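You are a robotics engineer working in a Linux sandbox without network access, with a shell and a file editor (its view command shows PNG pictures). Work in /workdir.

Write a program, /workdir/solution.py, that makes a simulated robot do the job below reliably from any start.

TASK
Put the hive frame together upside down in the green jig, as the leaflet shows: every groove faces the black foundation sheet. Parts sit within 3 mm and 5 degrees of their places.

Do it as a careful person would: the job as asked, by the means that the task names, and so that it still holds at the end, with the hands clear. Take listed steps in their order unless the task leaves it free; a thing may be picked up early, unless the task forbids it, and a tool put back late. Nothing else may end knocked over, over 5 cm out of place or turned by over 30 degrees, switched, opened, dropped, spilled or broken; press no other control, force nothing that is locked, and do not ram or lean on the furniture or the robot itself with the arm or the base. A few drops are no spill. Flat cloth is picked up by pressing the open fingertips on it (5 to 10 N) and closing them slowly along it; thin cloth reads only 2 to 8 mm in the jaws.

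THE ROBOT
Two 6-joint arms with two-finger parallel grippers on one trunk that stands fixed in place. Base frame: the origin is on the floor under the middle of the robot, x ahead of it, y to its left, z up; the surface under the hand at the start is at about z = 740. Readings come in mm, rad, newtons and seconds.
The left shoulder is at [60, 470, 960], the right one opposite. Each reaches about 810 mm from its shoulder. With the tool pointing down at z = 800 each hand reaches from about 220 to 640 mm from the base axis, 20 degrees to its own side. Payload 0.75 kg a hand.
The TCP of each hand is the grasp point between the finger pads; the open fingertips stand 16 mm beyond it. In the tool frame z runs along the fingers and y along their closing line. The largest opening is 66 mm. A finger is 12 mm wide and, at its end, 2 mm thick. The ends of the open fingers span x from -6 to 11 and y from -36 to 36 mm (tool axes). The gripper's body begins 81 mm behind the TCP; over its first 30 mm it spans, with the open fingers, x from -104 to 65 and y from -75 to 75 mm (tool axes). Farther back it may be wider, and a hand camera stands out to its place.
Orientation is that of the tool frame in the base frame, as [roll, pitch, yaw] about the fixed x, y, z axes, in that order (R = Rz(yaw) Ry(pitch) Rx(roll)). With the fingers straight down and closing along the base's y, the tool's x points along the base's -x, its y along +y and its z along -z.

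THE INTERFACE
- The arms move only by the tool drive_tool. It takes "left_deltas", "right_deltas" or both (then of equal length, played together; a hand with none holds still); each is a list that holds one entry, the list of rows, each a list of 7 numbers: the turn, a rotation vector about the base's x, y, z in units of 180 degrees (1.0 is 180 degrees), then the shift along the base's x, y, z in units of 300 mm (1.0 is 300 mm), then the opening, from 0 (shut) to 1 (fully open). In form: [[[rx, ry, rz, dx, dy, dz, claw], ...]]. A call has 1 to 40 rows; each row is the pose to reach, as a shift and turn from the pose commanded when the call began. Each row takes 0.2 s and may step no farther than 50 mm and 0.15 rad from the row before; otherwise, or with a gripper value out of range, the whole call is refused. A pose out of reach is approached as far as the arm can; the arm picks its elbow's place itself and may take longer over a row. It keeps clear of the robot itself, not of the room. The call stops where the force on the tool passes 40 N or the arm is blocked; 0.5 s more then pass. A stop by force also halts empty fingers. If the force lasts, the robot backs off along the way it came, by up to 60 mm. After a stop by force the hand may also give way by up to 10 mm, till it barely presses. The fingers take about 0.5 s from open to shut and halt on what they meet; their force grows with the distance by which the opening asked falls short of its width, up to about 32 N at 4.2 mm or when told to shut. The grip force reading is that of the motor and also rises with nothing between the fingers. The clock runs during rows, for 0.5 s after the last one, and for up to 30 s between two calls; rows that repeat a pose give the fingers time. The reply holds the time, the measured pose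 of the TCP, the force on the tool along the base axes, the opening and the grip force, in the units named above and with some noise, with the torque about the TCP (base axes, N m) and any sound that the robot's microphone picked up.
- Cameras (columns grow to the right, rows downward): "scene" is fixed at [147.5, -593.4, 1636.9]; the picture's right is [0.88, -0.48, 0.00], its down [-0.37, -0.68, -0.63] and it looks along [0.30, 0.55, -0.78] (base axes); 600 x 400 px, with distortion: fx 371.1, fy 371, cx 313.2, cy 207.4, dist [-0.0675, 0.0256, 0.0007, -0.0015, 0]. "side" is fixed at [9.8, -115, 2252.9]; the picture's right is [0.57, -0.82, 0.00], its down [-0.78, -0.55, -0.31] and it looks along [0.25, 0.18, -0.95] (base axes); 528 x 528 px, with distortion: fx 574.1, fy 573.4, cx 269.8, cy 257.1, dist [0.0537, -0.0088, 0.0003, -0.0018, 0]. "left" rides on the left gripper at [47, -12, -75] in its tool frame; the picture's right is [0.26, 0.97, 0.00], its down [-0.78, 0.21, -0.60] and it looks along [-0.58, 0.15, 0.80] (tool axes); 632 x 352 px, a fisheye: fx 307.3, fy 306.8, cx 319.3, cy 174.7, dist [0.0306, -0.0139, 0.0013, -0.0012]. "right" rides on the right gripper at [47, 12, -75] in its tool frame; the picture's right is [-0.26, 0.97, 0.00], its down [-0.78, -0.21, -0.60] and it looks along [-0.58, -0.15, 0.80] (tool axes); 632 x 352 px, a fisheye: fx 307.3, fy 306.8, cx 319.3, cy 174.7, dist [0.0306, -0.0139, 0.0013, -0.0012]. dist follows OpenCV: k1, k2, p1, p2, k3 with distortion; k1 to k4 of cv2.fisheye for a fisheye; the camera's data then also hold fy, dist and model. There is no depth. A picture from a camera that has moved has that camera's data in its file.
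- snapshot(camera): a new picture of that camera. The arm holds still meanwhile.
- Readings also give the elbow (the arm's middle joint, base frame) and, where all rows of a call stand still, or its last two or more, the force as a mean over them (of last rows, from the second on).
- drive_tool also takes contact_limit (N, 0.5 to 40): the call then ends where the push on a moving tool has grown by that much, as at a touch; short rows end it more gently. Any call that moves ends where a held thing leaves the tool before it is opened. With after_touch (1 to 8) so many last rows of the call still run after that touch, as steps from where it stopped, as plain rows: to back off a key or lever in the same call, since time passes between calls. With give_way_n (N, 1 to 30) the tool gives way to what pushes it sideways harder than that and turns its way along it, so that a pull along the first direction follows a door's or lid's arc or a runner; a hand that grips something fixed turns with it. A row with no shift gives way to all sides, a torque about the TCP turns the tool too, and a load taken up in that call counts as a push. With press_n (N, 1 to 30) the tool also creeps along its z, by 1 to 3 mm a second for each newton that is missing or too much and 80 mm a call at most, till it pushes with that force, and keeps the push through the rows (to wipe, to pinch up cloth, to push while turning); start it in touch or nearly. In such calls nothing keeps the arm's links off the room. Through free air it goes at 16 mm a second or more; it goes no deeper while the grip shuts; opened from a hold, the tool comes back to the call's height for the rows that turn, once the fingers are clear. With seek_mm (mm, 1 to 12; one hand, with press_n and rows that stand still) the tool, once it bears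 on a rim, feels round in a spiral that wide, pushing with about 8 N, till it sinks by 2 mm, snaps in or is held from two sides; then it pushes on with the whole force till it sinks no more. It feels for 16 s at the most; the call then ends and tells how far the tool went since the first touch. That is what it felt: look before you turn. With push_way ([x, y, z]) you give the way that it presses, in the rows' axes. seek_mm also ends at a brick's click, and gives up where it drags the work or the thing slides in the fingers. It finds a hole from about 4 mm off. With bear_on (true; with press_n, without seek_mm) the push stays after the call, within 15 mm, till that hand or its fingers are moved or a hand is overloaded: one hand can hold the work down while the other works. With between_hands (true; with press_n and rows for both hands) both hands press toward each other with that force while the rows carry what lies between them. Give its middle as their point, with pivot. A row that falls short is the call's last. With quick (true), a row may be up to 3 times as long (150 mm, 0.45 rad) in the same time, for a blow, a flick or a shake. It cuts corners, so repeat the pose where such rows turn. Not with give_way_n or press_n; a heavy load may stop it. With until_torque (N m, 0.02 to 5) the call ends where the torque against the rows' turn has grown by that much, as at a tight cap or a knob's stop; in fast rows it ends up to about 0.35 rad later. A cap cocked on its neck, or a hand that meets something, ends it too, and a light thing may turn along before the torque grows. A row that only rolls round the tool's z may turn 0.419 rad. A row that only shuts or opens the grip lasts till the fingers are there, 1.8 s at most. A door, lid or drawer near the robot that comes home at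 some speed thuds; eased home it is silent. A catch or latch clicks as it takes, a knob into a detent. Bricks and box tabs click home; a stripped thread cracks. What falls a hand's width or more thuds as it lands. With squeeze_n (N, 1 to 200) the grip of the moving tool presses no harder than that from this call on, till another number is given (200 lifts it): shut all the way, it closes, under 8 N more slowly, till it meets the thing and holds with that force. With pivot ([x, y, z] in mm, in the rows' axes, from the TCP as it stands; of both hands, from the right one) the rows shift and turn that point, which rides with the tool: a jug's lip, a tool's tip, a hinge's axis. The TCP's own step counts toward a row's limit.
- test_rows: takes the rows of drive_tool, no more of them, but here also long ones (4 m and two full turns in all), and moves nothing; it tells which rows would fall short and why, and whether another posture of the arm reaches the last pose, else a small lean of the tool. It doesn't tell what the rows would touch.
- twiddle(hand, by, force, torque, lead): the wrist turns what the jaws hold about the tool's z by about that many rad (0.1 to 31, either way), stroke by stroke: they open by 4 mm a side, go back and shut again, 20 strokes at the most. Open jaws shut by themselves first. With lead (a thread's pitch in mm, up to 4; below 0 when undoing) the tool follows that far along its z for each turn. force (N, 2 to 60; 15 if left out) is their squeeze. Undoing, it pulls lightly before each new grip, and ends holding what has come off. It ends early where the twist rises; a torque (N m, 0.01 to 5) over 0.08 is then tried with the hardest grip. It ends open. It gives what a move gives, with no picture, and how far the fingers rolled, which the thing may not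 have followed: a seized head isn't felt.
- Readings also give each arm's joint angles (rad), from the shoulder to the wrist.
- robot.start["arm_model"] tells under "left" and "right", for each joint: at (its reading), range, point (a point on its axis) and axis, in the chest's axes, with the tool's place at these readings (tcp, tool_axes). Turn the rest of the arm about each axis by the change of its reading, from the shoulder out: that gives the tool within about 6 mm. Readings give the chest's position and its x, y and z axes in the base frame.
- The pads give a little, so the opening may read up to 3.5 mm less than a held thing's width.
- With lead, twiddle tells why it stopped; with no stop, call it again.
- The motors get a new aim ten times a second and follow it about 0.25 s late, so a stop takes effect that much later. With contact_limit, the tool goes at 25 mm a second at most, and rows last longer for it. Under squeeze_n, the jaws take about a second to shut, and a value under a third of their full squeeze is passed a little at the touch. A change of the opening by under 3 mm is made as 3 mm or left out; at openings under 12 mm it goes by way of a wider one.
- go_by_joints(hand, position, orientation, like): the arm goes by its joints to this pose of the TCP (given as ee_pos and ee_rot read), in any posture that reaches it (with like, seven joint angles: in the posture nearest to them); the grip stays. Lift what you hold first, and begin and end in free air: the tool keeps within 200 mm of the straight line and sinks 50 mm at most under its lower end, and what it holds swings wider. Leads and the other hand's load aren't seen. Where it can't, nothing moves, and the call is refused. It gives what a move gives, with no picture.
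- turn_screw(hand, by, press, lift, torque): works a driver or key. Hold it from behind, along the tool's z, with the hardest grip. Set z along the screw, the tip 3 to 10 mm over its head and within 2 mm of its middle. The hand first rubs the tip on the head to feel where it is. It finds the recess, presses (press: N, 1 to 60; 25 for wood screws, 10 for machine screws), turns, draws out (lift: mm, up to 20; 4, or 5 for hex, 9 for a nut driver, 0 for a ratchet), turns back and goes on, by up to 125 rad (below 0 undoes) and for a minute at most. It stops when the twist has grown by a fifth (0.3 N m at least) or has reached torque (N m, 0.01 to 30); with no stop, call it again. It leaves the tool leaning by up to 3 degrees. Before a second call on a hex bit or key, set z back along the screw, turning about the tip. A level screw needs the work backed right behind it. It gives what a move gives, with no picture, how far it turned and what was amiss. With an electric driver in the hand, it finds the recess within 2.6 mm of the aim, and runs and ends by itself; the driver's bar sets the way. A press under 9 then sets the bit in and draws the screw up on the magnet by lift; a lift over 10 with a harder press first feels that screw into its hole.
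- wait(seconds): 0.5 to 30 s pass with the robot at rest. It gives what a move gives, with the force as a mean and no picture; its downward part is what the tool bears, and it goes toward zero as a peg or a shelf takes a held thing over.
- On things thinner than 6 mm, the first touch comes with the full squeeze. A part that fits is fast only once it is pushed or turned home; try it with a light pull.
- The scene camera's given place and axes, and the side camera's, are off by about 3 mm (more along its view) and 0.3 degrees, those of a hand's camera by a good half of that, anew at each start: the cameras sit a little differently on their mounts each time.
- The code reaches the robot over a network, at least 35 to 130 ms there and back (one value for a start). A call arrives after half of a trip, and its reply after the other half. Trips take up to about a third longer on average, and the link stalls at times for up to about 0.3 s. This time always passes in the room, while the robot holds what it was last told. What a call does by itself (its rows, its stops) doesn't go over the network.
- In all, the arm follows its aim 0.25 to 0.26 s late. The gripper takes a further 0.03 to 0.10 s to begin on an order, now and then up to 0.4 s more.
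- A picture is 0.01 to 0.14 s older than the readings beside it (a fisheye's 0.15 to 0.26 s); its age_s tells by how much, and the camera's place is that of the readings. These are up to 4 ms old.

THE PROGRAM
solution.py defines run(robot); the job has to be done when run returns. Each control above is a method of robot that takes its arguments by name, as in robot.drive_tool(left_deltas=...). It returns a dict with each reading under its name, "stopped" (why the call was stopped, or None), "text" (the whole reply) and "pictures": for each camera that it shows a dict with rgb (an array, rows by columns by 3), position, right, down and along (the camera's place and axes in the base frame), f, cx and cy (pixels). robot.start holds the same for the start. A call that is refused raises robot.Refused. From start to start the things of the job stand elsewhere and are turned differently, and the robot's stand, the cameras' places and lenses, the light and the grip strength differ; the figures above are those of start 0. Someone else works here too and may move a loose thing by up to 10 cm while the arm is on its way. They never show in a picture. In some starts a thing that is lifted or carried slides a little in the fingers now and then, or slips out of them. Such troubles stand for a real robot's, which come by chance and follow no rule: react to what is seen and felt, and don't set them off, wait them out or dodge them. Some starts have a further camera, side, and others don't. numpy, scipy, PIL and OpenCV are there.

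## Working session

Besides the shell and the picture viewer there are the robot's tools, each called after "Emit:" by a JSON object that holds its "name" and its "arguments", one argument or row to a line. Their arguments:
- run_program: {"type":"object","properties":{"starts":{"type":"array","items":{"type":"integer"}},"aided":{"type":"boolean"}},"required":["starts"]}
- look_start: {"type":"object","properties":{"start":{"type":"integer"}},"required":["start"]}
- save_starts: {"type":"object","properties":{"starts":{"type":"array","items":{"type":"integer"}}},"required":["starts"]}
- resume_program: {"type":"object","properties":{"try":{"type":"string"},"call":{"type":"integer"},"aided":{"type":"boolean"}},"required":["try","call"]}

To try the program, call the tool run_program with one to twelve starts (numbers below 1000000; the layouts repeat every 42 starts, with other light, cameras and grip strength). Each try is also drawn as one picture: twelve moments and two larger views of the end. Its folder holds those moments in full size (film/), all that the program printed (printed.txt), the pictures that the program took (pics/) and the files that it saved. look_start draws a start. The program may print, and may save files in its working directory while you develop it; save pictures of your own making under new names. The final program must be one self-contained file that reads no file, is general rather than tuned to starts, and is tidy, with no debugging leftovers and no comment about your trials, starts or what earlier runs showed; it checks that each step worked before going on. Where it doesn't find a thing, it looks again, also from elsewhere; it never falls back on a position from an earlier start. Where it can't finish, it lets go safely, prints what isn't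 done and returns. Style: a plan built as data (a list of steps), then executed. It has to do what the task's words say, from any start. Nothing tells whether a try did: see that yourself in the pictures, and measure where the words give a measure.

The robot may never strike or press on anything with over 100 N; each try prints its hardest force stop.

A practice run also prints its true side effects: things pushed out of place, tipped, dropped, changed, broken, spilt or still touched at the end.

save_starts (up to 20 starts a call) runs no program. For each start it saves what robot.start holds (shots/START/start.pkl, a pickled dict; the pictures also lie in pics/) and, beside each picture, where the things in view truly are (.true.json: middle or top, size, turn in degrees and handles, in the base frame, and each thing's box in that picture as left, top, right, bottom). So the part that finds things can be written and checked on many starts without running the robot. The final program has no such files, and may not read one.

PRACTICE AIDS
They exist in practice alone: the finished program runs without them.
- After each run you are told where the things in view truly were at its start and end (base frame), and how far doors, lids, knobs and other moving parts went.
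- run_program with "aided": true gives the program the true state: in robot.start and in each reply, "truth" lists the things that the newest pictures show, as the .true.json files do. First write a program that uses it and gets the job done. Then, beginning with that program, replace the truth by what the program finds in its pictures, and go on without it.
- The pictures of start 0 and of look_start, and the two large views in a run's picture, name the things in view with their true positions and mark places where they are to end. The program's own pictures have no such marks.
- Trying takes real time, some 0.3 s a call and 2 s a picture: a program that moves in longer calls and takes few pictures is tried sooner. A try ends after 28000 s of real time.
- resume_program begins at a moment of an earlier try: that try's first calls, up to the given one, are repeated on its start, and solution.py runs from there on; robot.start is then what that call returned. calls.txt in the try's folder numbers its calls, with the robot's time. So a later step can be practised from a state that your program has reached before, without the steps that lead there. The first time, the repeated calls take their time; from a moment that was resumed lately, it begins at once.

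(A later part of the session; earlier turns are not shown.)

```bash
cd /workdir; cat src/g_job.py
```

```text
# ---------------------------------------------------------------------------------------------------------------------
# The job

ATTEMPTS, TRIES_PER_GRIP = 8, 3
HOLDERS = {name: group for group, names in GROUPS.items() for name in names}
END_SIDES = {"end bar A": 1, "end bar B": -1}
AREAS = {"middle": box((500, 620), (-160, -50, 60, 170), (TABLE_Z,)),
         "right": box((380, 520, 660), (-480, -380, -280, -170), (TABLE_Z,)),
         "left": box((380, 520, 660), (160, 270, 380, 490), (TABLE_Z + 50,))}
ANY_YAW = np.radians(np.arange(0, 360, 5))
YAWS = {"jig": ANY_YAW[:36], "leaflet": np.radians(np.arange(-130, -50, 2.5))}


class Job(Cell):
    """The steps of the assembly."""

    tries = 0

    # Finding things

    def sweep(self, hand, area, count, distance=(330, 460), facing=None):
        """Pictures of an area from several sides, each with its camera's pose."""
        views, doubts = [], np.tile(400 * np.eye(3), (len(area), 1, 1))
        for _ in range(count):
            for q, after in self.viewpoints(hand, Sight(area, doubts, distance, facing))[:5]:
                if self.try_to_go(hand, q):
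                    doubts, picture = after, self.snap(hand)
                    self.look(hand, [], picture)
                    views.append((picture, self.belief.pose((hand, "camera"))))
                    break
        return views

    def fixed_views(self):
        return [(self.snap(camera), self.belief.pose((camera, "camera"))) for camera in self.fixed_cameras]

    def find_group(self, group, views):
        members = {name: T for name, T in GROUPS[group].items() if name not in self.taken}
        score, T = Evidence(views, self.things(*members)).find_standing(
            [(SHAPES[name], local) for name, local in members.items()], YAWS.get(group, ANY_YAW))
        if score < 0.27:
            return False
        for name, local in members.items():
            tilt = 0.015 if name in (*END_BARS, "sheet", "leaflet") else 0.002
            self.add(name, T @ local, (tilt, tilt, 0.06), (15, 15, 0.3) if group in YAWS else (6, 6, 0.4))
        return True

    def find_jig(self):
        """Find the jig, and from it the first estimate of each arm's errors."""
        self.forget("jig")
        views = {}
        for hand in HANDS:
            self.get_in_step(hand)
            views.update(zip([hand], self.sweep(hand, AREAS["middle"], 1)))
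        views = {**dict(zip(self.fixed_cameras, self.fixed_views())), **views}
        if not self.find_group("jig", views.values()):
            raise Setback("the jig was not found")
        seen = {camera: self.look(camera, [], picture)["jig"] for camera, (picture, _) in views.items()}
        if not all(seen.get(hand) for hand in HANDS):
            raise Setback("the jig was not seen by both hands")

    def survey(self):
        """Find the rest and the rack with their parts, and the leaflet."""
        views = []
        for hand in HANDS:
            views += self.sweep(hand, AREAS["middle"], 1) + self.sweep(hand, AREAS[hand], 2)
        fixed = self.fixed_views()
        missing = [group for group in GROUPS if group not in self.known and not self.find_group(group, views + fixed)]
        if missing:
            raise Setback("not found: " + ", ".join(missing))
        for camera, (picture, _) in zip(self.fixed_cameras, fixed):
            self.look(camera, ["leaflet"], picture)
        self.surveyed = True

    def company(self, part):
        """The things to fit along with a part: those in the jig, and those that it came with."""
        neighbours = [] if part in self.taken else [name for name in GROUPS[HOLDERS[part]] if name not in self.taken]
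        return ["jig", *self.placed, part, *neighbours]

    def key_points(self, part):
        shape = SHAPES[part]
        reach = 0.85 * (shape.high - shape.middle)
        return np.unique(shape.middle + box(*((-r, r) if r > 50 else (0,) for r in reach)), axis=0)

    def inspect(self, hand, part):
        """Look at a part until its place and the side of its groove are clear. False if it is not there."""
        groove, points, votes = KINDS[part].groove, self.key_points(part), []

        def doubts(belief):
            return belief.doubt(hand, part, points)

        for count in range(4):
            T = self.belief.pose(part)
            unsure = groove is not None and self.grooves[part] < 1.5
            if sum(votes) < 0 or (votes[-1:] == [1] and not unsure and doubt_size(doubts(self.belief)) < 3):
                break
            sight = Sight(apply(T, points), doubts(self.belief) + np.eye(3), (150, 300),
                          T[:3, :3] @ groove.facing if unsure else None)
            if self.aim(hand, sight, [part], doubts, 1e3 if count else np.inf):
                votes += {True: [1], False: [-1], None: []}[self.look(hand, self.company(part))[part]]
        return sum(votes) > 0

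    def nearer_hand(self, part):
        return min(HANDS, key=lambda hand: norm(self.belief.pose(part)[:3, 3] - shoulder(hand)))

    def locate(self, part):
        if part not in self.known or not self.inspect(self.nearer_hand(part), part):
            self.rediscover(part)

    def search_around(self, part):
        """Pictures of the place where a part was last known to be, taken from clear of wherever it may stand now."""
        hand, centre = self.nearer_hand(part), apply(self.belief.pose(part), [SHAPES[part].middle])[0, :2]
        self.forget(part)
        self.surveyed = False
        for name in HANDS:
            if gaps(self.balls(name), [UNSEEN]).min() < PATH_GAP:
                self.back_off(name)
        self.park(OTHER[hand])
        views = self.sweep(hand, box(*(centre[:, None] + [-140, 0, 140]), (TABLE_Z + 20,)), 3) + self.fixed_views()
        self.surveyed = True
        return centre, views

    def rediscover(self, part):
        """Search for a part that is not where it was: on its holder, in its seat or wherever it fell."""
        shape, holder, last = SHAPES[part], HOLDERS[part], self.belief.pose(part)
        centre, views = self.search_around(part)
        if part not in self.taken or merit(views, SHAPES[holder], self.belief.pose(holder), spread(0.03, 4),
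                                           self.things(holder), self.rng)[0] < 0.5:
            self.find_group(holder, views)
            self.forget(part)
        home = self.belief.pose(holder) @ GROUPS[holder][part]
        guesses = [home, self.seat(part), *Evidence(views, self.things(), centre, (300, 300)).find_fallen(shape, self.rng)]
        options = [best_way_round(views, shape, T, self.things(), self.rng) for T in guesses]
        for score, T in sorted(options, key=first, reverse=True)[:3]:
            if score > 0.4 and self.confirm(part, T, views):
                at_home = norm(self.offset_from(part, home)[0]) < 30
                self.taken = self.taken - {part} if at_home else self.taken | {part}
                return
            self.forget(part)
            self.belief.reset(part, last, 0)
        raise Setback(f"the {part} was not found")

    def confirm(self, part, T, views):
        """Whether closer pictures show the part at about the pose T; they also settle which way round it is."""
        shape = SHAPES[part]
        self.add(part, T, 0.07, 7)
        hand, broad_side = self.nearer_hand(part), T[:3, (shape.high - shape.low).argmin()]
        closer = self.sweep(hand, apply(T, self.key_points(part)), 2, (170, 300), broad_side)
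        score, T = best_way_round(closer or views, shape, T, self.things(part), self.rng)
        self.add(part, T, 0.05, 5)
        self.grooves[part] = 0
        return score > 0.5 and self.inspect(hand, part)

    # Where the parts belong

    def seat(self, part, height=0.0):
        """The pose for a part at a height over its seat, in line with what it has to enter."""
        jig = self.belief.pose("jig")
        if part == "top bar":
            return jig @ lift(height)
        if part in END_BARS:
            side = END_SIDES[part]
            necks = apply(self.belief.relative("jig", "top bar")[0], [(-SLOT_X, 0, 0), (SLOT_X, 0, 0)])
            return jig @ pose((side * SLOT_X, necks[(side * necks[:, X]).argmax(), Y], height), about(Z, -side * np.pi / 2))
        z = NOTCH_Z if part == "bottom bar" else min(SHEET_Z + height, NOTCH_Z)
        left, right = (apply(self.belief.relative("jig", name)[0], [(0, 0, z)])[0] for name in END_BARS)
        turn = about(Z, np.arctan2(*(left - right)[[Y, X]]))
        return jig @ pose((*(left + right)[:2] / 2, height + (NOTCH_Z if part == "bottom bar" else SHEET_Z)), turn)

    def mates(self, part):
        """What the part has to enter."""
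        return ["jig"] if part == "top bar" else ["top bar"] if part in END_BARS else list(END_BARS)

    def offset_from(self, part, T):
        """How far the part's middle is off the pose T, along the room's axes, and by what angle it is turned."""
        middle, actual = [SHAPES[part].middle], self.belief.pose(part)
        turn = min(norm(untwist(inv(T @ symmetry) @ actual)[:3]) for symmetry in KINDS[part].symmetries)
        return (apply(actual, middle) - apply(T, middle))[0], turn

    def is_seated(self, part):
        shift, turn = self.offset_from(part, self.seat(part))
        return norm(shift) < 2.5 and turn < 0.07

    # Choosing grasps

    def rise(self, part, least=40):
        """How far a part has to be lifted to come clear."""
        balls, solids = moved(self.belief.pose(part), part_balls(SHAPES[part])), self.solids(part)
        return next((h for h in range(least, 170, 10) if gaps(moved(lift(h), balls), solids).min() > 14), 170)

    def postures(self):
        return {hand: self.belief.true_joints(hand) for hand in HANDS}

    def picking(self, hand, part, grasps):
        return picking_ways(hand, part, self.belief.pose(part), grasps, self.rise(part), self.solids(part))

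    def placing(self, hand, part, grasps):
        return placing_ways(hand, KINDS[part], self.seat(part), grasps, self.solids(part))

    def choose_grasp(self, part):
        """The hand and grasp with which the part gets home most easily, be it by way of the other hand."""
        grasps, solids = KINDS[part].grasps, self.solids(part)
        picking = {hand: self.picking(hand, part, grasps)[0] for hand in HANDS}
        placing = {hand: self.placing(hand, part, grasps).cost for hand in HANDS}
        options = []
        for hand in HANDS:
            for onward in (placing[hand], 20):
                total = grasps.cost + picking[hand] + onward
                options.append((total.min(), hand, pick_out(grasps, total.argmin())))
        for hand in HANDS:
            givers, takers = varied_best(grasps, picking[hand]), varied_best(grasps, placing[OTHER[hand]])
            least = givers.cost.min(initial=np.inf) + takers.cost.min(initial=np.inf) + HAND_OVER_COST
            if least < min(option[0] for option in options):
                cost, giver, _, _ = find_hand_over(hand, givers, takers, SHAPES[part], self.postures(), solids, self.rng)
                options.append((cost, hand, giver))
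        cost, hand, grasp = min(options, key=lambda option: option[0])
        if not np.isfinite(cost):
            raise Setback(f"the {part} can't be gripped where it is")
        return hand, grasp

    def own_grasp(self, hand):
        return Grasps(inv(self.in_hand(hand))[None], np.array([self.arms[hand].opening + 0.6]), np.zeros(1))

    def choose_hand_over(self, hand, part, direct_cost):
        """The other hand's grasp and the pose at which to pass the part, if that is better than the direct way."""
        if direct_cost < HAND_OVER_COST + 0.5:
            return None
        grasps, own = KINDS[part].grasps, self.own_grasp(hand)
        setting = (SHAPES[part], self.postures(), self.solids(part), self.rng)
        takers = varied_best(grasps, self.placing(OTHER[hand], part, grasps).cost, 200)
        cost, _, taker, T = find_hand_over(hand, own, takers, *setting)
        if not np.isfinite(min(cost, direct_cost)):
            finals = varied_best(grasps, self.placing(hand, part, grasps).cost, 4)
            middles = varied_best(grasps, self.rng.uniform(0, 1, len(grasps.cost)), 200)
            passable = [any(gripper_gap(pick_out(middles, i), pick_out(finals, j)) > 16 for j in range(len(finals.cost)))
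                        for i in range(len(middles.cost))]
            cost, _, taker, T = find_hand_over(hand, own, pick_out(middles, np.array(passable)), *setting)
        return (taker, T) if cost < direct_cost - 0.5 else None

    # Handling a part

    def close_in(self, hand, part, grasp, skew=0):
        """Bring the fingers round a part and shut them."""
        def tool(back):
            return self.belief.pose(part) @ turned(SHAPES[part], X, skew) @ grasp.tool @ lift(-back)

        self.set_opening(hand, FULL_OPENING)
        self.go(hand, self.belief.joints_for(hand, tool(STAND_OFF)))
        expected = tool(0)
        if self.look(hand, self.company(part))[part] is False or norm((tool(0) - expected)[:3, 3]) > 15:
            raise Setback(f"the {part} is not where it was")
        self.set_opening(hand, grasp.width + FINGER_ROOM)
        if not (self.creep(hand, tool(0), tool(0)[:3, Z]) and self.grip(hand, part, grasp.width, skew)):
            self.let_go(hand, grasp.width)
            raise Setback(f"the {hand} hand missed the {part}")

    def let_go(self, hand, width):
        self.set_opening(hand, width + FINGER_ROOM)
        self.slide(hand, self.belief.pose(hand) @ lift(-STAND_OFF))

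    def pick(self, part):
        hand, grasp = self.choose_grasp(part)
        rise, neighbours = self.rise(part), [name for name in self.company(part)[1:] if name in self.known]
        self.close_in(hand, part, grasp, self.picking(hand, part, pick_out(grasp, None))[1][0])
        self.taken.add(part)
        self.slide(hand, lift(rise) @ self.belief.pose(hand))
        for name in neighbours:
            self.belief.loosen(name, self.slack(name, *((0.01, 0.3) if name in self.placed else (0.03, 2))))
        self.look(hand, neighbours)

    def lift_clear(self, hand, part):
        """Let the other hand see how the part sits in the fingers, and raise it if it still hangs between things."""
        self.belief.loosen(part, self.slack(part, 0.04, 2))
        if self.inspect(OTHER[hand], part) and self.rise(part, 0) > 10:
            self.get_in_step(hand)
            self.slide(hand, lift(self.rise(part, 0)) @ self.belief.pose(hand))

    def hand_over(self, hand, part, taker, T):
        other, width = OTHER[hand], self.own_grasp(hand).width[0]
        self.go(hand, self.belief.joints_for(hand, T @ inv(self.in_hand(hand))))
        self.belief.loosen(part, self.slack(part, 0.04, 2))
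        if not self.inspect(other, part):
            raise Setback(f"the {part} was not seen in the {hand} hand")
        if gripper_gap(pick_out(self.own_grasp(hand), 0), taker) < 7:
            raise Setback(f"the {part} has slid too far in the {hand} hand")
        self.close_in(other, part, taker)
        self.let_go(hand, width)

    def watch(self, hand, part, accuracy, looks):
        """Let the hand look, from where it tells most, at the part's tips and at what they have to enter."""
        tips, names, seen = KINDS[part].tips, self.company(part), False

        def doubts(belief):
            return np.array([min((belief.doubt(mate, part, tip[None])[0] for mate in self.mates(part)), key=np.trace)
                             for tip in tips])

        for count in range(looks):
            now = doubts(self.belief)
            if seen and doubt_size(now) < accuracy:
                break
            points = apply(self.belief.pose(part), tips)
            sight = Sight(np.vstack([points + 15 * UP, points - 25 * UP]), np.vstack([now, now]))
            if self.aim(hand, sight, names, doubts, 0.9 * doubt_size(now) if seen else 1e3 if count else np.inf):
                seen = self.look(hand, names)[part] or seen
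            elif seen:
                break
        return seen

    def carrying(self, hand, part, way, height):
        """The tool's pose that holds the part at a height over its seat."""
        return self.seat(part, height) @ pose(R=about(X, way.roll)) @ inv(self.in_hand(hand))

    def descend(self, hand, part, way, height, push=3.0):
        tips = apply(self.in_hand(hand), KINDS[part].tips)
        return self.creep(hand, self.carrying(hand, part, way, height), -UP, tips.mean(0), push)

    def height(self, part):
        tips = KINDS[part].tips
        return (apply(self.belief.pose(part), tips) - apply(self.seat(part), tips))[:, Z].max()

    def lower(self, hand, part, way):
        """Line the part up under the eyes of both hands and lower it, stirring where it catches. False if it won't go."""
        kind = KINDS[part]
        self.descend(hand, part, way, kind.gate + 9)
        self.belief.loosen(part, self.slack(part, 0.003, 0.2))
        for camera in (hand, OTHER[hand]):
            self.look(camera, self.company(part))
        for push in (3, 5, 8):
            arrived = self.descend(hand, part, way, way.drop, push)
            self.belief.loosen(part, self.slack(part, 0.015, 1))
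            self.jostle()
            self.look(hand, self.company(part))
            self.watch(OTHER[hand], part, 1.0, 2)
            if self.height(part) < max(way.drop + 4.5, kind.caught if push > 3 or arrived else 0):
                return True
            if not arrived:
                self.stir(hand)
        return False

    def jostle(self):
        """Allow for the parts in the jig having been nudged."""
        for name in self.placed:
            turn, shift = ((0.001, 0.001, 0.003), 0.3) if name == "top bar" else (0.01, 0.3)
            self.belief.loosen(name, spread(turn, shift))

    def put(self, hand, part, way):
        kind, other = KINDS[part], OTHER[hand]
        self.belief.shift(part, kind.symmetries[int(way.symmetry)])
        stops = grasp_stops(self.carrying(hand, part, way, 0), kind.gate + LEAD_IN)
        self.reserved = {hand: arm_balls(hand, inverse(hand, stops), self.load(hand)).reshape(-1, 4)}
        if ball_gaps(self.balls(other), self.reserved[hand]).min() < 30:
            self.park(other)
        self.go(hand, self.belief.joints_for(hand, self.carrying(hand, part, way, kind.gate + LEAD_IN)))
        self.belief.loosen(part, self.slack(part, 0.04, 2))
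        self.look(hand, self.company(part))
        if not self.watch(other, part, 0.45, 4):
            raise Setback(f"the {part} was not seen in the {hand} hand")
        way = pick_out(placing_ways(hand, kind._replace(symmetries=[np.eye(4)]), self.seat(part), self.own_grasp(hand),
                                    self.solids(part)), 0)
        if not np.isfinite(way.cost):
            raise Setback(f"the {part} has slid too far in the {hand} hand")
        if not self.lower(hand, part, way):
            self.slide(hand, self.carrying(hand, part, way, kind.gate + LEAD_IN))
            raise Setback(f"the {part} did not go in")
        fall, width = max(self.height(part), 0), self.release(hand)
        self.belief.shift(part, inv(self.belief.pose(part)) @ self.seat(part))
        self.belief.loosen(part, spread(0.02 + 0.0005 * fall, (1.5, 1.5, 2 + 0.5 * fall)))
        self.let_go(hand, width)
        self.reserved = {}
        self.jostle()
        self.look(hand, self.company(part))
        if not self.watch(other, part, 0.5, 3):
            raise Setback(f"the {part} was not seen in its seat")

    def release(self, hand):
        """Take the part as no longer riding on the hand; gives the width of the grip."""
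        width = self.own_grasp(hand).width[0]
        self.belief.hang(self.held.pop(hand), None)
        return width

    def set_down(self, hand):
        """Lay what the hand holds on a free spot of the table, as flat as the grip allows."""
        if hand not in self.held:
            return
        part, own, count = self.held[hand], self.own_grasp(hand), 3000
        shape, solids = SHAPES[part], self.solids(part)
        lying = np.array([T @ turned(shape, axis) for T in lying_poses(shape) for axis in (X, Y, Z)])
        tilts = self.rng.normal(size=(count, 3)) * self.rng.choice([0, 0.1, 0.3, 0.6], (count, 1)) * [1, 1, 0]
        spots = self.rng.uniform((290, -420, 0), (520, 420, 0), (count, 3))
        T = (pose(spots, about(Z, self.rng.uniform(0, 2 * np.pi, count)) @ Rotation.from_rotvec(tilts).as_matrix())
             @ lying[self.rng.integers(len(lying), size=count)])
        T = lift(TABLE_Z + 1 - apply(T, shape.grid(1e3))[..., Z].min(1)) @ T
        cost = stroke_cost(hand, grasp_stops(T @ own.tool, STAND_OFF), np.repeat(own.width, count), solids)
        cost += 0.1 * apply(T, [shape.middle])[:, 0, Z]
        cost += 0.1 * (40 - gaps(moved(lift(40) @ T, part_balls(shape)), solids).min(1))
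        cost += 0.2 * (40 - gaps(moved(T, part_balls(shape)), solids[1:]).min(1))
        if not np.isfinite(cost.min()):
            raise Setback(f"there is no room to lay down the {part}")
        tool = T[cost.argmin()] @ own.tool[0]
        self.go(hand, self.belief.joints_for(hand, lift(STAND_OFF) @ tool))
        self.creep(hand, tool, -UP)
        self.let_go(hand, self.release(hand))
        self.forget(part)

    def bring(self, part):
        """Get the part from wherever it is into its seat."""
        if self.held and self.tries == TRIES_PER_GRIP and part != "sheet":
            self.set_down(*self.held)
        if not self.held:
            self.tries = 0
            self.locate(part)
            if self.is_seated(part):
                return
            self.pick(part)
        self.tries += 1
        self.lift_clear(*self.held, part)
        for _ in range(3):
            hand, = self.held
            way = pick_out(self.placing(hand, part, self.own_grasp(hand)), 0)
            passing = self.choose_hand_over(hand, part, way.cost)
            if passing:
                self.hand_over(hand, part, *passing)
            elif np.isfinite(way.cost):
                self.put(hand, part, way)
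                return
        if part != "sheet":
            self.set_down(*self.held)
        raise Setback(f"no hand can take the {part} to its seat")

    def fit(self, part):
        self.bring(part)
        if not self.is_seated(part):
            raise Setback(f"the {part} is not in its seat")
        self.placed.append(part)

    def check(self):
        """Make sure that no bar has left its seat while the others went in; the sheet is shut in by them."""
        for part in self.placed:
            if part != "sheet" and not self.is_seated(part):
                self.belief.loosen(part, self.slack(part, 0.04, 3))
                if not (self.watch(self.nearer_hand(part), part, 0.7, 3) and self.is_seated(part)):
                    raise Setback(f"the {part} has left its seat")

    def stand_back(self):
        for hand in HANDS:
            self.park(hand)

    def attempt(self, title, step, *arguments):
        """Try a step until it works; False if it never does."""
        for _ in range(ATTEMPTS):
            self.reserved = {}
            try:
                step(self, *arguments)
                return True
            except (Setback, np.linalg.LinAlgError) as setback:
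                print(f"Trying to {title}: {setback}.")
        return False

    def give_up(self):
        """Lay down what is held and take the hands away, as far as that works."""
        for hand in list(self.held):
            self.attempt("lay down what is held", Job.set_down, hand)
        for hand in HANDS:
            self.attempt(f"take the {hand} hand away", Job.park, hand)


PLAN = [
    ("find the jig", Job.find_jig),
    ("find the parts", Job.survey),
    ("lay in the top bar", Job.fit, "top bar"),
    ("stand the left end bar on it", Job.fit, "end bar A"),
    ("stand the right end bar on it", Job.fit, "end bar B"),
    ("slide in the sheet", Job.fit, "sheet"),
    ("set the bottom bar on top", Job.fit, "bottom bar"),
    ("check the frame", Job.check),
    ("take the hands away", Job.stand_back),
]


def run(robot):
    job = Job(robot)
    for number, step in enumerate(PLAN):
        if not job.attempt(*step):
            job.give_up()
            print(f"Not done: {'; '.join(title for title, *_ in PLAN[number:])}.")
            return
    print("The frame is together.")
```

```bash
cd /workdir; cat dev/hooks.py dev/dropcfg.py dev/drops.py dev/sub.py dev/brief.sh; cat dev/servo.py; cat dev/ov.py
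```

```text
# ===== development hooks =====
import pickle as _pk, time as _tm, copy as _cp, traceback as _tb
SAVE, FAKE = True, None
_LOG, _MOV, _D = [], [], [0]
_NOW = {"t": 0.0, "calls": 0}
np.set_printoptions(precision=2, suppress=True, linewidth=200)
import builtins as _bi
_TXT = []
def _note(*a):
    if FAKE: _bi.print(*a)
    else: _TXT.append(" ".join(map(str, a)))
def print(*a):
    if not FAKE: _bi.print(f"[{_NOW['t']:.0f} c{_NOW['calls']}]", *a)
    _note(*a)
def _say(*a): _note(f"[{_NOW['t']:6.1f} c{_NOW['calls']}]" + "  " * _D[0], *a)
def _brief(v):
    if isinstance(v, Grasps): return f"G(p={v.tool[..., :3, 3].round(0)} z={v.tool[..., :3, 2].round(1)} x={v.tool[..., :3, 0].round(1)} w={v.width} c={v.cost:.2f})"
    if isinstance(v, np.ndarray) and v.shape == (4, 4): return f"T{v[:3, 3].round(1)}"
    if isinstance(v, Way): return "Way(c=%.2f s=%.0f roll=%.2f drop=%.0f)" % v
    if isinstance(v, float): return f"{v:.1f}"
    if isinstance(v, tuple): return "(" + ", ".join(_brief(x) for x in v) + ")"
    if len(str(v)) > 80: return type(v).__name__
    return str(v)
def _trace(cls, name):
    if not hasattr(cls, name): return
    f = getattr(cls, name)
    def g(self, *a, **k):
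        _say(name, *[_brief(x) for x in a]); _D[0] += 1; t = _tm.process_time()
        try: r = f(self, *a, **k)
        finally: _D[0] -= 1
        if r is not None or name.startswith("choose"): _say(f"  {name} ->", _brief(r), f"({_tm.process_time() - t:.1f}s cpu)")
        return r
    setattr(cls, name, g)
_seated = Job.is_seated
def _seated2(self, part):
    s, t = self.offset_from(part, self.seat(part)); r = _seated(self, part)
    if norm(s) < 60: _say("seated?", part, r, s.round(1), "%.1f deg" % np.degrees(t))
    return r
Job.is_seated = _seated2
for _n in TRACED if "TRACED" in globals() else "find_group inspect locate choose_grasp choose_hand_over close_in let_go hand_over watch lower put park grip rediscover confirm lift_clear back_off set_down stir height give_up check".split(): _trace(Job, _n)
_snap = Cell.snap
def _snap2(self, camera):
    real = self.robot.snapshot
    p = _snap(self, camera)
    return p
_develop = Cell.develop
def _develop2(self, camera, data):
    p = _develop(self, camera, data); p.id = len(_LOG)
    _LOG.append(dict(cam=camera, data=dict(data), t=_NOW["t"], call=_NOW["calls"], balls=p.balls, grey=p.grey, fits=[], known=list(self.known), held=dict(self.held),
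                     before={n: self.belief.relative((camera, "camera"), n) for n in self.known}, eye=self.belief.pose((camera, "camera")), joints=dict(self.belief.joints)))
    return p
Cell.develop = _develop2
_fit_shape = fit_shape
_FITS = []
def fit_shape(picture, shape, guess, covariance, others, rng):
    f = _fit_shape(picture, shape, guess, covariance, others, rng)
    _FITS.append(None if f is None else (f, surprise(f, guess, covariance)))
    return f
_measure = Cell.measure
def _measure2(self, camera, picture, name, *a, **k):
    _FITS.clear(); before = self.belief.relative((camera, "camera"), name)[0]
    r = _measure(self, camera, picture, name, *a, **k)
    after = self.belief.relative((camera, "camera"), name)[0]
    _LOG[picture.id]["fits"].append((name, r, list(_FITS)))
    _LOG[picture.id]["after"] = {n: self.belief.relative((camera, "camera"), n)[0] for n in self.known}
    if any(_FITS):
        m = [SHAPES[name].middle]
        _say(f"  #{picture.id} {camera} {name}: {r}", " | ".join(f"n{f.seen:.0f} m{f.matched:.2f} f{f.filled:.2f} s{s:.0f}" for f, s in filter(None, _FITS)),
             "moved", (apply(after, m) - apply(before, m))[0].round(1), f"g{self.grooves.get(name, 0):.1f}" if name in self.grooves else "")
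    return r
Cell.measure = _measure2
_weigh = Cell.weigh_groove
def _weigh2(self, name, evidence):
    if evidence < 0: _say("  GROOVE against", name, "%.1f" % evidence, "FLIP" if self.grooves[name] + evidence < 0 else "")
    _weigh(self, name, evidence)
Cell.weigh_groove = _weigh2
_creep = Cell.creep
def _off(self, hand, T, point): return ((self.belief.pose(hand) - T) @ np.r_[point, 1])[:3]
def _creep2(self, hand, T, onward, point=np.zeros(3), *a, **k):
    c = _NOW["calls"]; _TR.clear(); _TR.append((T, point))
    try: r = _creep(self, hand, T, onward, point, *a, **k)
    finally: tr = _TR[1:]; _TR.clear()
    _say("creep", hand, r, "q3 %.2f" % self.belief.joints[hand][2], "turn", np.degrees(untwist(self.belief.pose(hand) @ inv(T))[:3]).round(1), " ".join(tr[-14:]))
    return r
Cell.creep = _creep2
_TR = []
_follow = Cell.follow
def _follow2(self, hand, *a, **k):
    r = _follow(self, hand, *a, **k)
    if _TR: _TR.append("(%.1f %.1f %.0f)" % tuple(_off(self, hand, *_TR[0])))
    return r
Cell.follow = _follow2
class _Spy:
    def __init__(self, robot): self._r = robot; self.start = robot.start; self.Refused = robot.Refused
    def __getattr__(self, name):
        f = getattr(self._r, name)
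        def g(**k):
            o = f(**k); _NOW["calls"] += 1; _NOW["t"] = o.get("t", _NOW["t"])
            if name != "snapshot":
                _MOV.append(dict(name=name, args=k, call=_NOW["calls"], read={a: b for a, b in o.items() if a != "pictures"}))
                x = [l for l in o["text"].split("\n") if l and not any(l.startswith(p) for p in ("t:", "left_", "right_", "chest", "right joints", "left joints"))]
                if x or o["stopped"]: _say("** ", name, list(k), x, o["stopped"])
            elif o.get("truth"): _MOV.append(dict(name=name, call=_NOW["calls"], truth=o["truth"]))
            return o
        return g
_init = Cell.__init__
def _init2(self, robot):
    global JOB
    JOB = self; _init(self, robot)
Cell.__init__ = _init2
_run = run
def run(robot):
    _LOG.clear(); _MOV.clear(); _TXT.clear(); _NOW.update(t=0.0, calls=0)
    try: _run(_Spy(robot))
    except Exception: print(_tb.format_exc())
    finally:
        b = JOB.belief
        for n in JOB.known: _note("END", n, apply(b.pose(n), [SHAPES[n].middle])[0].round(1), apply(b.relative("jig", n)[0], [SHAPES[n].middle])[0].round(1) if "jig" in JOB.known else "")
        for h in HANDS: _note("END", h, np.degrees(b.x[b.slot[h, "offset"]]).round(2), np.degrees(b.x[b.slot[h, "sag"]]).round(2))
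        import resource; _note("END peak MB", resource.getrusage(0).ru_maxrss >> 10, "cpu", round(_tm.process_time()))
        if SAVE:
            open("trace.txt", "w").write("\n".join(_TXT) + "\n")
            for e in _LOG: e["fits"] = [(n, r, [None if f is None else (tuple(f[0]), f[1]) for f in fs]) for n, r, fs in e["fits"]]
            _pk.dump(_LOG, open("log.pkl", "wb")); _pk.dump(_MOV, open("mov.pkl", "wb"))
DROP_SEED = 1

# ===== development only: let parts fall on purpose, to practise the recovery =====
DROP_PARTS = DROP_PARTS if "DROP_PARTS" in globals() else {"top bar": 0.25, "end bar A": 0.7, "end bar B": 0.7, "sheet": 0.5, "bottom bar": 0.25}
_DR = {}
_order = Cell.order
def _order2(self, control, **k):
    if not _DR:
        g = np.random.default_rng(int(abs(sum(self.robot.start["left_ee_pos"]) * 1000)) + DROP_SEED)
        _DR.update(plan={p: int(g.choice([4, 5, 5, 6, 6, 7] + ([] if p == "sheet" else [11, 16, 22]))) for p, c in DROP_PARTS.items() if g.random() < c})
        _say("DROP plan", _DR["plan"])
    if control == "drive_tool":
        key, = k; hand = key.split("_")[0]; part = self.held.get(hand)
        if part in _DR["plan"]:
            rows = k[key][0]; n = _DR["plan"][part]
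            if n >= len(rows): _DR["plan"][part] -= len(rows)
            else:
                del _DR["plan"][part]
                w = (self.arms[hand].opening + 10) / 66
                head = rows[:n] + [rows[n][:6] + [w]] * 4 + [rows[n]] * 4
                r = _order(self, control, **{key: [head[-40:]]})
                print("DROPPED", part, hand, r[hand + "_ee_pos"], r[hand + "_opening"])
                if r[hand + "_opening"] < 0.9 or r["stopped"]: r["stopped"] = "dropped on purpose"
                elif n + 1 < len(rows):
                    a = np.array(rows[n]); R = Rotation.from_rotvec(a[:3] * np.pi).inv()
                    tail = [[*((Rotation.from_rotvec(np.array(b[:3]) * np.pi) * R).as_rotvec() / np.pi), *(np.array(b[3:6]) - a[3:6]), b[6]] for b in rows[n + 1:]]
                    r = _order(self, control, **{key: [np.array(tail).tolist()]})
                return r
    return _order(self, control, **k)
Cell.order = _order2
import glob
def P(k): return glob.glob(f'/workdir/src/{k}_*.py')[0] if len(k)==1 else k
def sub(k, old, new, count=1):
    path=P(k);s=open(path).read()
    assert s.count(old)==count, (path, old, s.count(old))
    open(path,'w').write(s.replace(old,new))
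def between(k, a, b, new):
    """replace from the start of a up to the start of b"""
    path=P(k);s=open(path).read()
    assert s.count(a)==1,(a,s.count(a))
    i=s.index(a);j=len(s) if b is None else s.index(b,i+1)
    open(path,'w').write(s[:i]+new+s[j:])
#!/bin/bash
# brief.sh run_start [width]
grep -v "#" /workdir/runs/$1/trace.txt | grep -vE "^END|(watch|inspect|grip|lower|is_seated|find_group) ->.*True|-> None|choose_hand_over [lr]|choose_grasp [tebs]|find_group|  grip " | sed -E 's/ +/ /g' | cut -c1-${2:-200}
import sys,pickle,glob;sys.path.insert(0,'/workdir/dev')
from core import *
np.set_printoptions(precision=1,suppress=True,linewidth=220)
def rundir(run):
    a,_,b=str(run).partition('_');return sorted(glob.glob(f'/workdir/runs/{int(a):03d}_start{b or "*"}'))[0]
def moves(run):
    M=pickle.load(open(rundir(run)+'/mov.pkl','rb'));cmd={};out=[]
    for m in M:
        if m['name']=='go_by_joints':
            a=m['args'];h=a['hand'];cmd[h]=pose(a['position'],Rotation.from_euler('xyz',a['orientation']).as_matrix());Ts=cmd[h][None]
        elif m['name']=='drive_tool':
            h='left' if 'left_deltas' in m['args'] else 'right';r=np.array(m['args'][h+'_deltas'][0])
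            Ts=pose(cmd[h][:3,3]+r[:,3:6]*300,Rotation.from_rotvec(r[:,:3]*np.pi).as_matrix()@cmd[h][:3,:3]);cmd[h]=Ts[-1]
        else: continue
        out.append(dict(call=m['call'],h=h,T=Ts,c=inverse(h,Ts),q=inverse(h,tool_reading(m['read'],h)),R=tool_reading(m['read'],h),read=m['read'],qr=np.delete(m['read'][h+'_joint angles'],2)))
    return out
if __name__=='__main__':
    last={}
    for m in moves(sys.argv[1]):
        h=m['h']
        if h in last and int(sys.argv[2])<=m['call']<=int(sys.argv[3]):
            l=last[h]
            print(m['call'],h[0],len(m['c']),'dc',(m['c'][-1]-l['c'][-1])*1e3,'dq',(m['q']-l['q'])*1e3,'q-c',(m['q']-m['c'][-1])*1e3,'dp',(m['R']-l['R'])[:3,3],'F',np.round(m['read'][h+'_wrist_force']))
        last[h]=m
    print(last['right']['q'])
"""ov.py run out.png scale cols ids... : pictures with the model (after) drawn in"""
import sys,pickle,glob;sys.path.insert(0,'/workdir/dev')
from core import *
from mont import mont
from servo import rundir
def load(run): return pickle.load(open(rundir(run)+'/log.pkl','rb'))
CL={'jig':(255,0,255),'top bar':(0,255,255),'bottom bar':(255,255,0),'sheet':(0,0,255),'end bar A':(255,128,0),'end bar B':(0,128,255),'rack':(0,255,0),'rest':(0,255,0),'leaflet':(255,0,0)}
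def draw(e,sc,poses=None,balls=False,crop=None,flip=True):
    im=cv2.resize(e['data']['rgb'][:,:,::-1].copy(),None,fx=sc,fy=sc,interpolation=cv2.INTER_CUBIC)
    p=Picture(e['data'],e['eye'],e['balls'],e['grey'])
    if poses is None: poses=e.get('after') or {n:v[0] for n,v in e['before'].items()}
    for n,T in poses.items():
        o=outline(p,SHAPES[n],T,[(SHAPES[m],U) for m,U in poses.items() if m!=n])
        for uv in p.lens.project(apply(T,o.points)):
            u,v=((uv+.5)*sc-.5).round().astype(int);im[v:v+(1 if sc<2 else 2),u:u+(1 if sc<2 else 2)]=CL[n]
    if crop: x0,y0,x1,y1=[int(c*sc) for c in crop];im=im[y0:y1,x0:x1].copy()
    if flip and e['cam'] in HANDS: im=im[::-1,::-1].copy()
    return im
if __name__=='__main__':
    L=load(sys.argv[1]);sc=float(sys.argv[3]);ims=[]
    ids=[]
    for a in sys.argv[5:]:
        if '-' in a: x,y=a.split('-');ids+=[str(i) for i in range(int(x),min(int(y)+1,len(L)))]
        else: ids.append(a)
    for a in ids:
        i=int(a.rstrip('rb'));e=L[i]
        im=draw(e,sc,{} if a.endswith('r') else {n:v[0] for n,v in e['before'].items()} if a.endswith('b') else None)
        cv2.putText(im,f"{a} {e['cam']}",(5,20),0,0.7,(0,255,255),2);ims.append(im)
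    cv2.imwrite('/workdir/view/'+sys.argv[2].split('/')[-1],mont(ims,int(sys.argv[4])))
```

```bash
cd /workdir; dev/brief.sh 022_start24 230 | head -150
```

```text
[ 0.0 c0] DROP plan {'top bar': 6, 'sheet': 4}
[ 36.5 c22] locate top bar
[ 36.5 c22] inspect right top bar
[ 44.7 c24] choose_grasp -> (right, G(p=[36. -0. 17.] z=[-0.8 0. -0.6] x=[-0.6 0. 0.8] w=27.0 c=0.43)) (7.3s cpu)
[ 44.7 c24] close_in right top bar G(p=[36. -0. 17.] z=[-0.8 0. -0.6] x=[-0.6 0. 0.8] w=27.0 c=0.43) 0.0
[ 80.2 c36] creep right True q3 2.12 turn [ 0.2 -0.1 0.1] (-19.4 -26.2 28) (-17.4 -23.2 23) (-13.3 -20.2 21) (-11.8 -16.0 15) (-8.5 -11.3 12) (-5.4 -7.4 9) (-2.7 -4.1 4) (-0.2 0.9 1)
DROPPED top bar right [455.8, -183.5, 822.5] 0.0
Trying to lay in the top bar: the top bar left the right hand.
[ 85.4 c38] locate top bar
[ 85.4 c38] rediscover top bar
[ 85.4 c38] back_off right
[ 90.0 c40] park left
[ 110.1 c50] confirm top bar T[ 472.5 -154.1 759.7] list
[ 149.8 c54] inspect right top bar
[ 161.6 c58] confirm -> True (4.6s cpu)
[ 161.6 c58] choose_grasp -> (right, G(p=[-36. -0. 17.] z=[ 0.8 0. -0.6] x=[0.6 0. 0.8] w=27.0 c=0.52)) (7.3s cpu)
[ 161.6 c58] close_in right top bar G(p=[-36. -0. 17.] z=[ 0.8 0. -0.6] x=[0.6 0. 0.8] w=27.0 c=0.52) 0.0
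[ 194.6 c70] creep right True q3 2.14 turn [ 0.1 0.1 -0.1] (-22.5 -25.1 28) (-19.8 -21.2 25) (-16.8 -19.2 19) (-13.3 -15.0 17) (-10.4 -11.9 14) (-8.3 -8.2 10) (-5.1 -5.1 7) (-1.1 -2.3 3) (0.1 -0.3 -0)
[ 198.2 c73] lift_clear right top bar
[ 198.2 c73] inspect left top bar
[ 204.9 c75] choose_hand_over -> (G(p=[33. -0. 20.] z=[-0.3 0. -0.9] x=[-0.9 0. 0.3] w=27.0 c=0.56), T[ 451.2 -19.5 1020.5]) (6.0s cpu)
[ 204.9 c75] hand_over right top bar G(p=[33. -0. 20.] z=[-0.3 0. -0.9] x=[-0.9 0. 0.3] w=27.0 c=0.56) T[ 451.2 -19.5 1020.5]
[ 204.9 c75] park left
[ 222.8 c77] inspect left top bar
[ 227.6 c79] close_in left top bar G(p=[33. -0. 20.] z=[-0.3 0. -0.9] x=[-0.9 0. 0.3] w=27.0 c=0.56)
[ 261.8 c92] creep left True q3 1.53 turn [-0.6 -0.3 0.2] (-43.5 4.5 -11) (-38.0 3.6 -9) (-31.3 2.8 -9) (-25.7 2.6 -6) (-20.3 1.4 -6) (-15.5 1.5 -4) (-9.6 0.4 -3) (-3.9 0.5 -0) (0.1 -0.5 -0)
[ 263.4 c93] let_go right 26.9
[ 267.5 c95] put left top bar Way(c=0.21 s=0 roll=0.00 drop=6)
[ 282.9 c98] watch right top bar 0.5 4
[ 304.8 c107] lower left top bar Way(c=0.39 s=0 roll=0.00 drop=0)
[ 313.0 c111] creep left True q3 1.18 turn [-0.1 -0.4 0. ] (0.4 0.5 14) (0.0 -0.7 10) (1.4 -0.3 6) (0.1 -0.6 -0)
[ 341.7 c128] creep left True q3 1.20 turn [-0.4 -0.3 0.3] (1.2 0.5 53) (-0.6 0.7 45) (-0.1 0.2 40) (0.6 -1.4 36) (-0.5 3.3 27) (-0.5 -1.8 22) (0.1 -0.1 16) (-0.5 0.3 10) (0.1 0.5 4) (1.3 -0.3 3) (1.5 -0.2 1) (1.4 -0.2 1) (0.9 -0.
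[ 341.7 c129] watch right top bar 1.0 2
[ 346.8 c132] height top bar
[ 346.8 c132] height -> 1.9 (0.0s cpu)
[ 346.8 c132] height top bar
[ 346.8 c132] height -> 1.9 (0.0s cpu)
[ 346.8 c132] let_go left 27.1
[ 351.1 c135] watch right top bar 0.5 3
[ 364.3 c141] seated? top bar True [0.3 0.2 0.5] 0.6 deg
[ 364.3 c141] locate end bar A
[ 364.3 c141] inspect left end bar A
[ 371.9 c144] choose_grasp -> (left, G(p=[-2. -0. 75.] z=[ 0.9 0. -0.5] x=[0.5 0. 0.9] w=9.6 c=0.00)) (1.1s cpu)
[ 371.9 c144] close_in left end bar A G(p=[-2. -0. 75.] z=[ 0.9 0. -0.5] x=[0.5 0. 0.9] w=9.6 c=0.00) 0
[ 397.9 c155] creep left True q3 1.99 turn [-0.3 0.2 0. ] (-5.3 34.6 19) (-4.2 28.8 17) (-3.5 23.6 15) (-3.3 19.6 10) (-2.0 13.8 8) (-2.0 8.1 5) (-0.4 3.4 2) (0.3 0.3 1)
[ 401.9 c158] lift_clear left end bar A
[ 401.9 c158] inspect right end bar A
[ 401.9 c158] inspect -> False (0.0s cpu)
[ 401.9 c158] put left end bar A Way(c=0.00 s=0 roll=0.00 drop=0)
[ 416.2 c161] watch right end bar A 0.5 4
[ 441.6 c170] lower left end bar A Way(c=0.00 s=0 roll=0.00 drop=0)
[ 447.3 c173] creep left True q3 1.95 turn [-0.1 0. 0.4] (-0.2 0.9 12) (0.1 -0.4 6) (0.7 0.2 1)
[ 468.2 c186] creep left True q3 1.96 turn [ 0. -0.4 0.1] (0.7 -0.0 58) (0.7 -0.7 53) (0.6 0.8 47) (-0.8 -0.3 38) (-0.7 1.0 32) (-0.5 1.2 24) (-0.0 0.2 18) (2.5 -0.1 13) (1.7 -0.2 11) (0.0 -0.1 4) (-0.2 -0.2 1)
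[ 468.2 c187] watch right end bar A 1.0 2
[ 479.0 c191] height end bar A
[ 479.0 c191] height -> 0.4 (0.0s cpu)
[ 479.0 c191] height end bar A
[ 479.0 c191] height -> 0.4 (0.0s cpu)
[ 479.0 c191] let_go left 9.6
[ 483.2 c194] watch right end bar A 0.5 3
[ 491.8 c199] seated? end bar A True [-0.1 -0.1 -0.3] 0.3 deg
[ 491.8 c199] locate end bar B
[ 491.8 c199] inspect left end bar B
[ 500.0 c202] choose_grasp -> (left, G(p=[ -0. -2. 101.] z=[ 0. 0.8 -0.6] x=[ 0. -0.6 -0.8] w=28.4 c=0.02)) (1.2s cpu)
[ 500.0 c202] close_in left end bar B G(p=[ -0. -2. 101.] z=[ 0. 0.8 -0.6] x=[ 0. -0.6 -0.8] w=28.4 c=0.02) 0
[ 523.9 c214] creep left True q3 2.37 turn [0.3 0.1 0.1] (-28.0 -16.3 26) (-22.0 -14.1 23) (-17.8 -11.7 18) (-14.2 -8.0 14) (-10.0 -5.7 10) (-6.6 -3.8 6) (-2.5 -0.9 2) (-0.3 -0.5 2) (-0.4 0.1 0)
[ 527.9 c217] lift_clear left end bar B
[ 527.9 c217] inspect right end bar B
[ 564.5 c228] inspect -> False (2.4s cpu)
[ 564.5 c228] put left end bar B Way(c=0.01 s=0 roll=0.00 drop=0)
[ 564.5 c228] park right
[ 581.4 c232] watch right end bar B 0.5 4
[ 601.4 c240] lower left end bar B Way(c=0.03 s=0 roll=0.00 drop=0)
[ 616.5 c248] creep left True q3 0.96 turn [-0.1 -0.2 0.3] (0.2 -0.3 25) (-1.5 0.3 17) (1.6 -0.4 13) (1.7 -0.9 8) (0.3 -0.2 1) (-0.0 0.3 2) (0.2 0.0 2) (-0.5 0.3 -2)
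[ 634.7 c258] creep left False q3 0.97 turn [-0.5 -1. -0.4] (0.3 1.2 57) (2.1 -0.8 55) (2.0 -3.8 55) (1.9 -3.1 54) (0.9 -0.9 54) (1.4 -0.8 54) (1.4 -0.5 54) (1.3 -0.4 54)
[ 634.7 c259] watch right end bar B 1.0 2
[ 650.0 c263] height end bar B
[ 650.0 c263] height -> 54.2 (0.0s cpu)
[ 650.0 c263] stir left
[ 663.0 c267] creep left False q3 0.98 turn [-1.3 -1.4 0. ] (2.8 -1.0 54) (3.2 -2.8 54) (3.1 -3.5 53)
[ 663.0 c268] watch right end bar B 1.0 2
[ 667.5 c271] height end bar B
[ 667.5 c271] height -> 52.4 (0.0s cpu)
[ 667.5 c271] stir left
[ 680.3 c275] creep left False q3 0.97 turn [-1.3 -1.1 0.1] (1.5 0.2 52) (2.7 -3.0 52) (2.8 -3.7 52)
[ 680.3 c276] watch right end bar B 1.0 2
[ 685.9 c279] height end bar B
[ 685.9 c279] height -> 51.6 (0.0s cpu)
[ 685.9 c279] stir left
[ 691.8 c280] lower -> False (8.5s cpu)
Trying to stand the right end bar on it: the end bar B did not go in.
[ 693.8 c281] lift_clear left end bar B
[ 693.8 c281] inspect right end bar B
[ 710.3 c289] inspect -> False (3.6s cpu)
[ 710.3 c289] put left end bar B Way(c=0.06 s=0 roll=0.00 drop=0)
[ 710.3 c289] park right
[ 716.8 c292] watch right end bar B 0.5 4
[ 745.7 c300] lower left end bar B Way(c=0.09 s=0 roll=0.00 drop=0)
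[ 757.4 c306] creep left True q3 0.88 turn [0.1 0. 0.1] (0.5 -0.2 26) (-0.4 -0.8 19) (0.7 1.1 14) (0.1 -0.2 7) (1.1 -1.2 3) (-0.1 0.6 -2)
[ 768.8 c313] creep left False q3 0.93 turn [-0.9 -1.2 -0.1] (2.5 0.4 60) (2.3 -1.6 58) (3.2 -2.3 58) (2.9 -1.5 57) (2.6 -1.3 57)
[ 768.8 c314] watch right end bar B 1.0 2
[ 778.5 c318] watch -> False (2.7s cpu)
[ 778.5 c318] height end bar B
[ 778.5 c318] height -> 57.4 (0.0s cpu)
[ 778.5 c318] stir left
[ 791.5 c322] creep left False q3 0.93 turn [-1. -1.4 -0.1] (2.2 -1.4 57) (3.0 -2.9 57) (2.8 -2.0 57)
[ 791.5 c323] watch right end bar B 1.0 2
[ 800.7 c327] height end bar B
[ 800.7 c327] height -> 56.3 (0.0s cpu)
[ 800.7 c327] stir left
[ 813.6 c331] creep left False q3 0.92 turn [-1.2 -1.2 0.2] (3.4 -1.4 56) (3.4 -1.6 56) (3.5 -2.2 55)
[ 813.6 c332] watch right end bar B 1.0 2
[ 821.6 c336] height end bar B
[ 821.6 c336] height -> 51.4 (0.0s cpu)
[ 821.6 c336] stir left
[ 827.7 c337] lower -> False (8.6s cpu)
Trying to stand the right end bar on it: the end bar B did not go in.
[ 829.8 c338] lift_clear left end bar B
[ 829.8 c338] inspect right end bar B
[ 835.2 c340] put left end bar B Way(c=0.52 s=0 roll=0.00 drop=0)
[ 837.3 c342] watch right end bar B 0.5 4
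[ 858.1 c350] lower left end bar B Way(c=0.02 s=0 roll=0.00 drop=0)
[ 879.2 c358] creep left True q3 0.96 turn [ 0.2 -0.3 -0.1] (0.8 0.7 21) (0.3 0.2 17) (1.5 -0.4 11) (1.5 -0.9 7) (-1.0 -0.4 1) (-0.9 -0.2 1) (-0.4 -0.4 1) (-0.3 0.6 -1)
[ 902.6 c371] creep left True q3 1.04 turn [-0.1 -0.3 0.1] (1.0 -1.0 59) (0.7 -0.5 54) (1.4 -0.7 49) (-0.1 1.0 41) (-1.1 0.5 34) (0.8 -0.2 30) (0.4 0.2 24) (0.8 -0.4 19) (0.3 -0.3 13) (0.1 -0.1 7) (0.2 -0.5 1)
[ 902.6 c372] watch right end bar B 1.0 2
[ 911.2 c376] height end bar B
[ 911.2 c376] height -> 0.7 (0.0s cpu)
[ 911.2 c376] height end bar B
[ 911.2 c376] height -> 0.7 (0.0s cpu)
[ 911.2 c376] let_go left 28.9
[ 915.5 c379] watch right end bar B 0.5 3
[ 924.1 c384] seated? end bar B True [-0.1 -0.3 -0.4] 0.8 deg
[ 924.1 c384] locate sheet
[ 924.1 c384] inspect left sheet
[ 930.5 c387] choose_grasp -> (left, G(p=[-23. -0. 130.] z=[ 0.6 0. -0.8] x=[0.8 0. 0.6] w=3.0 c=0.42)) (4.4s cpu)
[ 930.5 c387] close_in left sheet G(p=[-23. -0. 130.] z=[ 0.6 0. -0.8] x=[0.8 0. 0.6] w=3.0 c=0.42) 0.0
[ 957.3 c398] creep left True q3 1.86 turn [-0. 0.1 0.2] (-5.9 26.7 34) (-6.3 22.1 29) (-5.3 18.4 23) (-4.3 15.1 17) (-2.2 11.2 14) (-1.4 7.5 10) (-0.2 4.2 5) (-0.4 -0.8 0)
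DROPPED sheet left [470.1, 481.1, 899.5] 0.0
Trying to slide in the sheet: the sheet left the left hand.
[ 962.1 c400] locate sheet
[ 962.1 c400] rediscover sheet
[ 962.1 c400] back_off left
[ 966.7 c402] back_off right
[ 970.5 c403] park right
[ 993.8 c413] confirm sheet T[480.4 462.2 751.1] list
[1013.7 c417] inspect left sheet
[1020.4 c419] confirm -> True (1.0s cpu)
[1020.4 c419] choose_grasp -> (left, G(p=[-23. -0. 130.] z=[ 0.6 0. -0.8] x=[0.8 0. 0.6] w=3.0 c=0.42)) (4.3s cpu)
[1020.4 c419] close_in left sheet G(p=[-23. -0. 130.] z=[ 0.6 0. -0.8] x=[0.8 0. 0.6] w=3.0 c=0.42) 0.0
[1046.5 c431] creep left True q3 1.86 turn [-0.1 -0. -0.1] (-7.6 27.8 33) (-6.2 23.5 29) (-4.6 19.8 25) (-5.1 17.3 21) (-3.9 12.7 14) (-2.1 7.6 10) (-0.4 4.1 7) (-0.1 0.6 1) (-0.0 -0.2 1)
```

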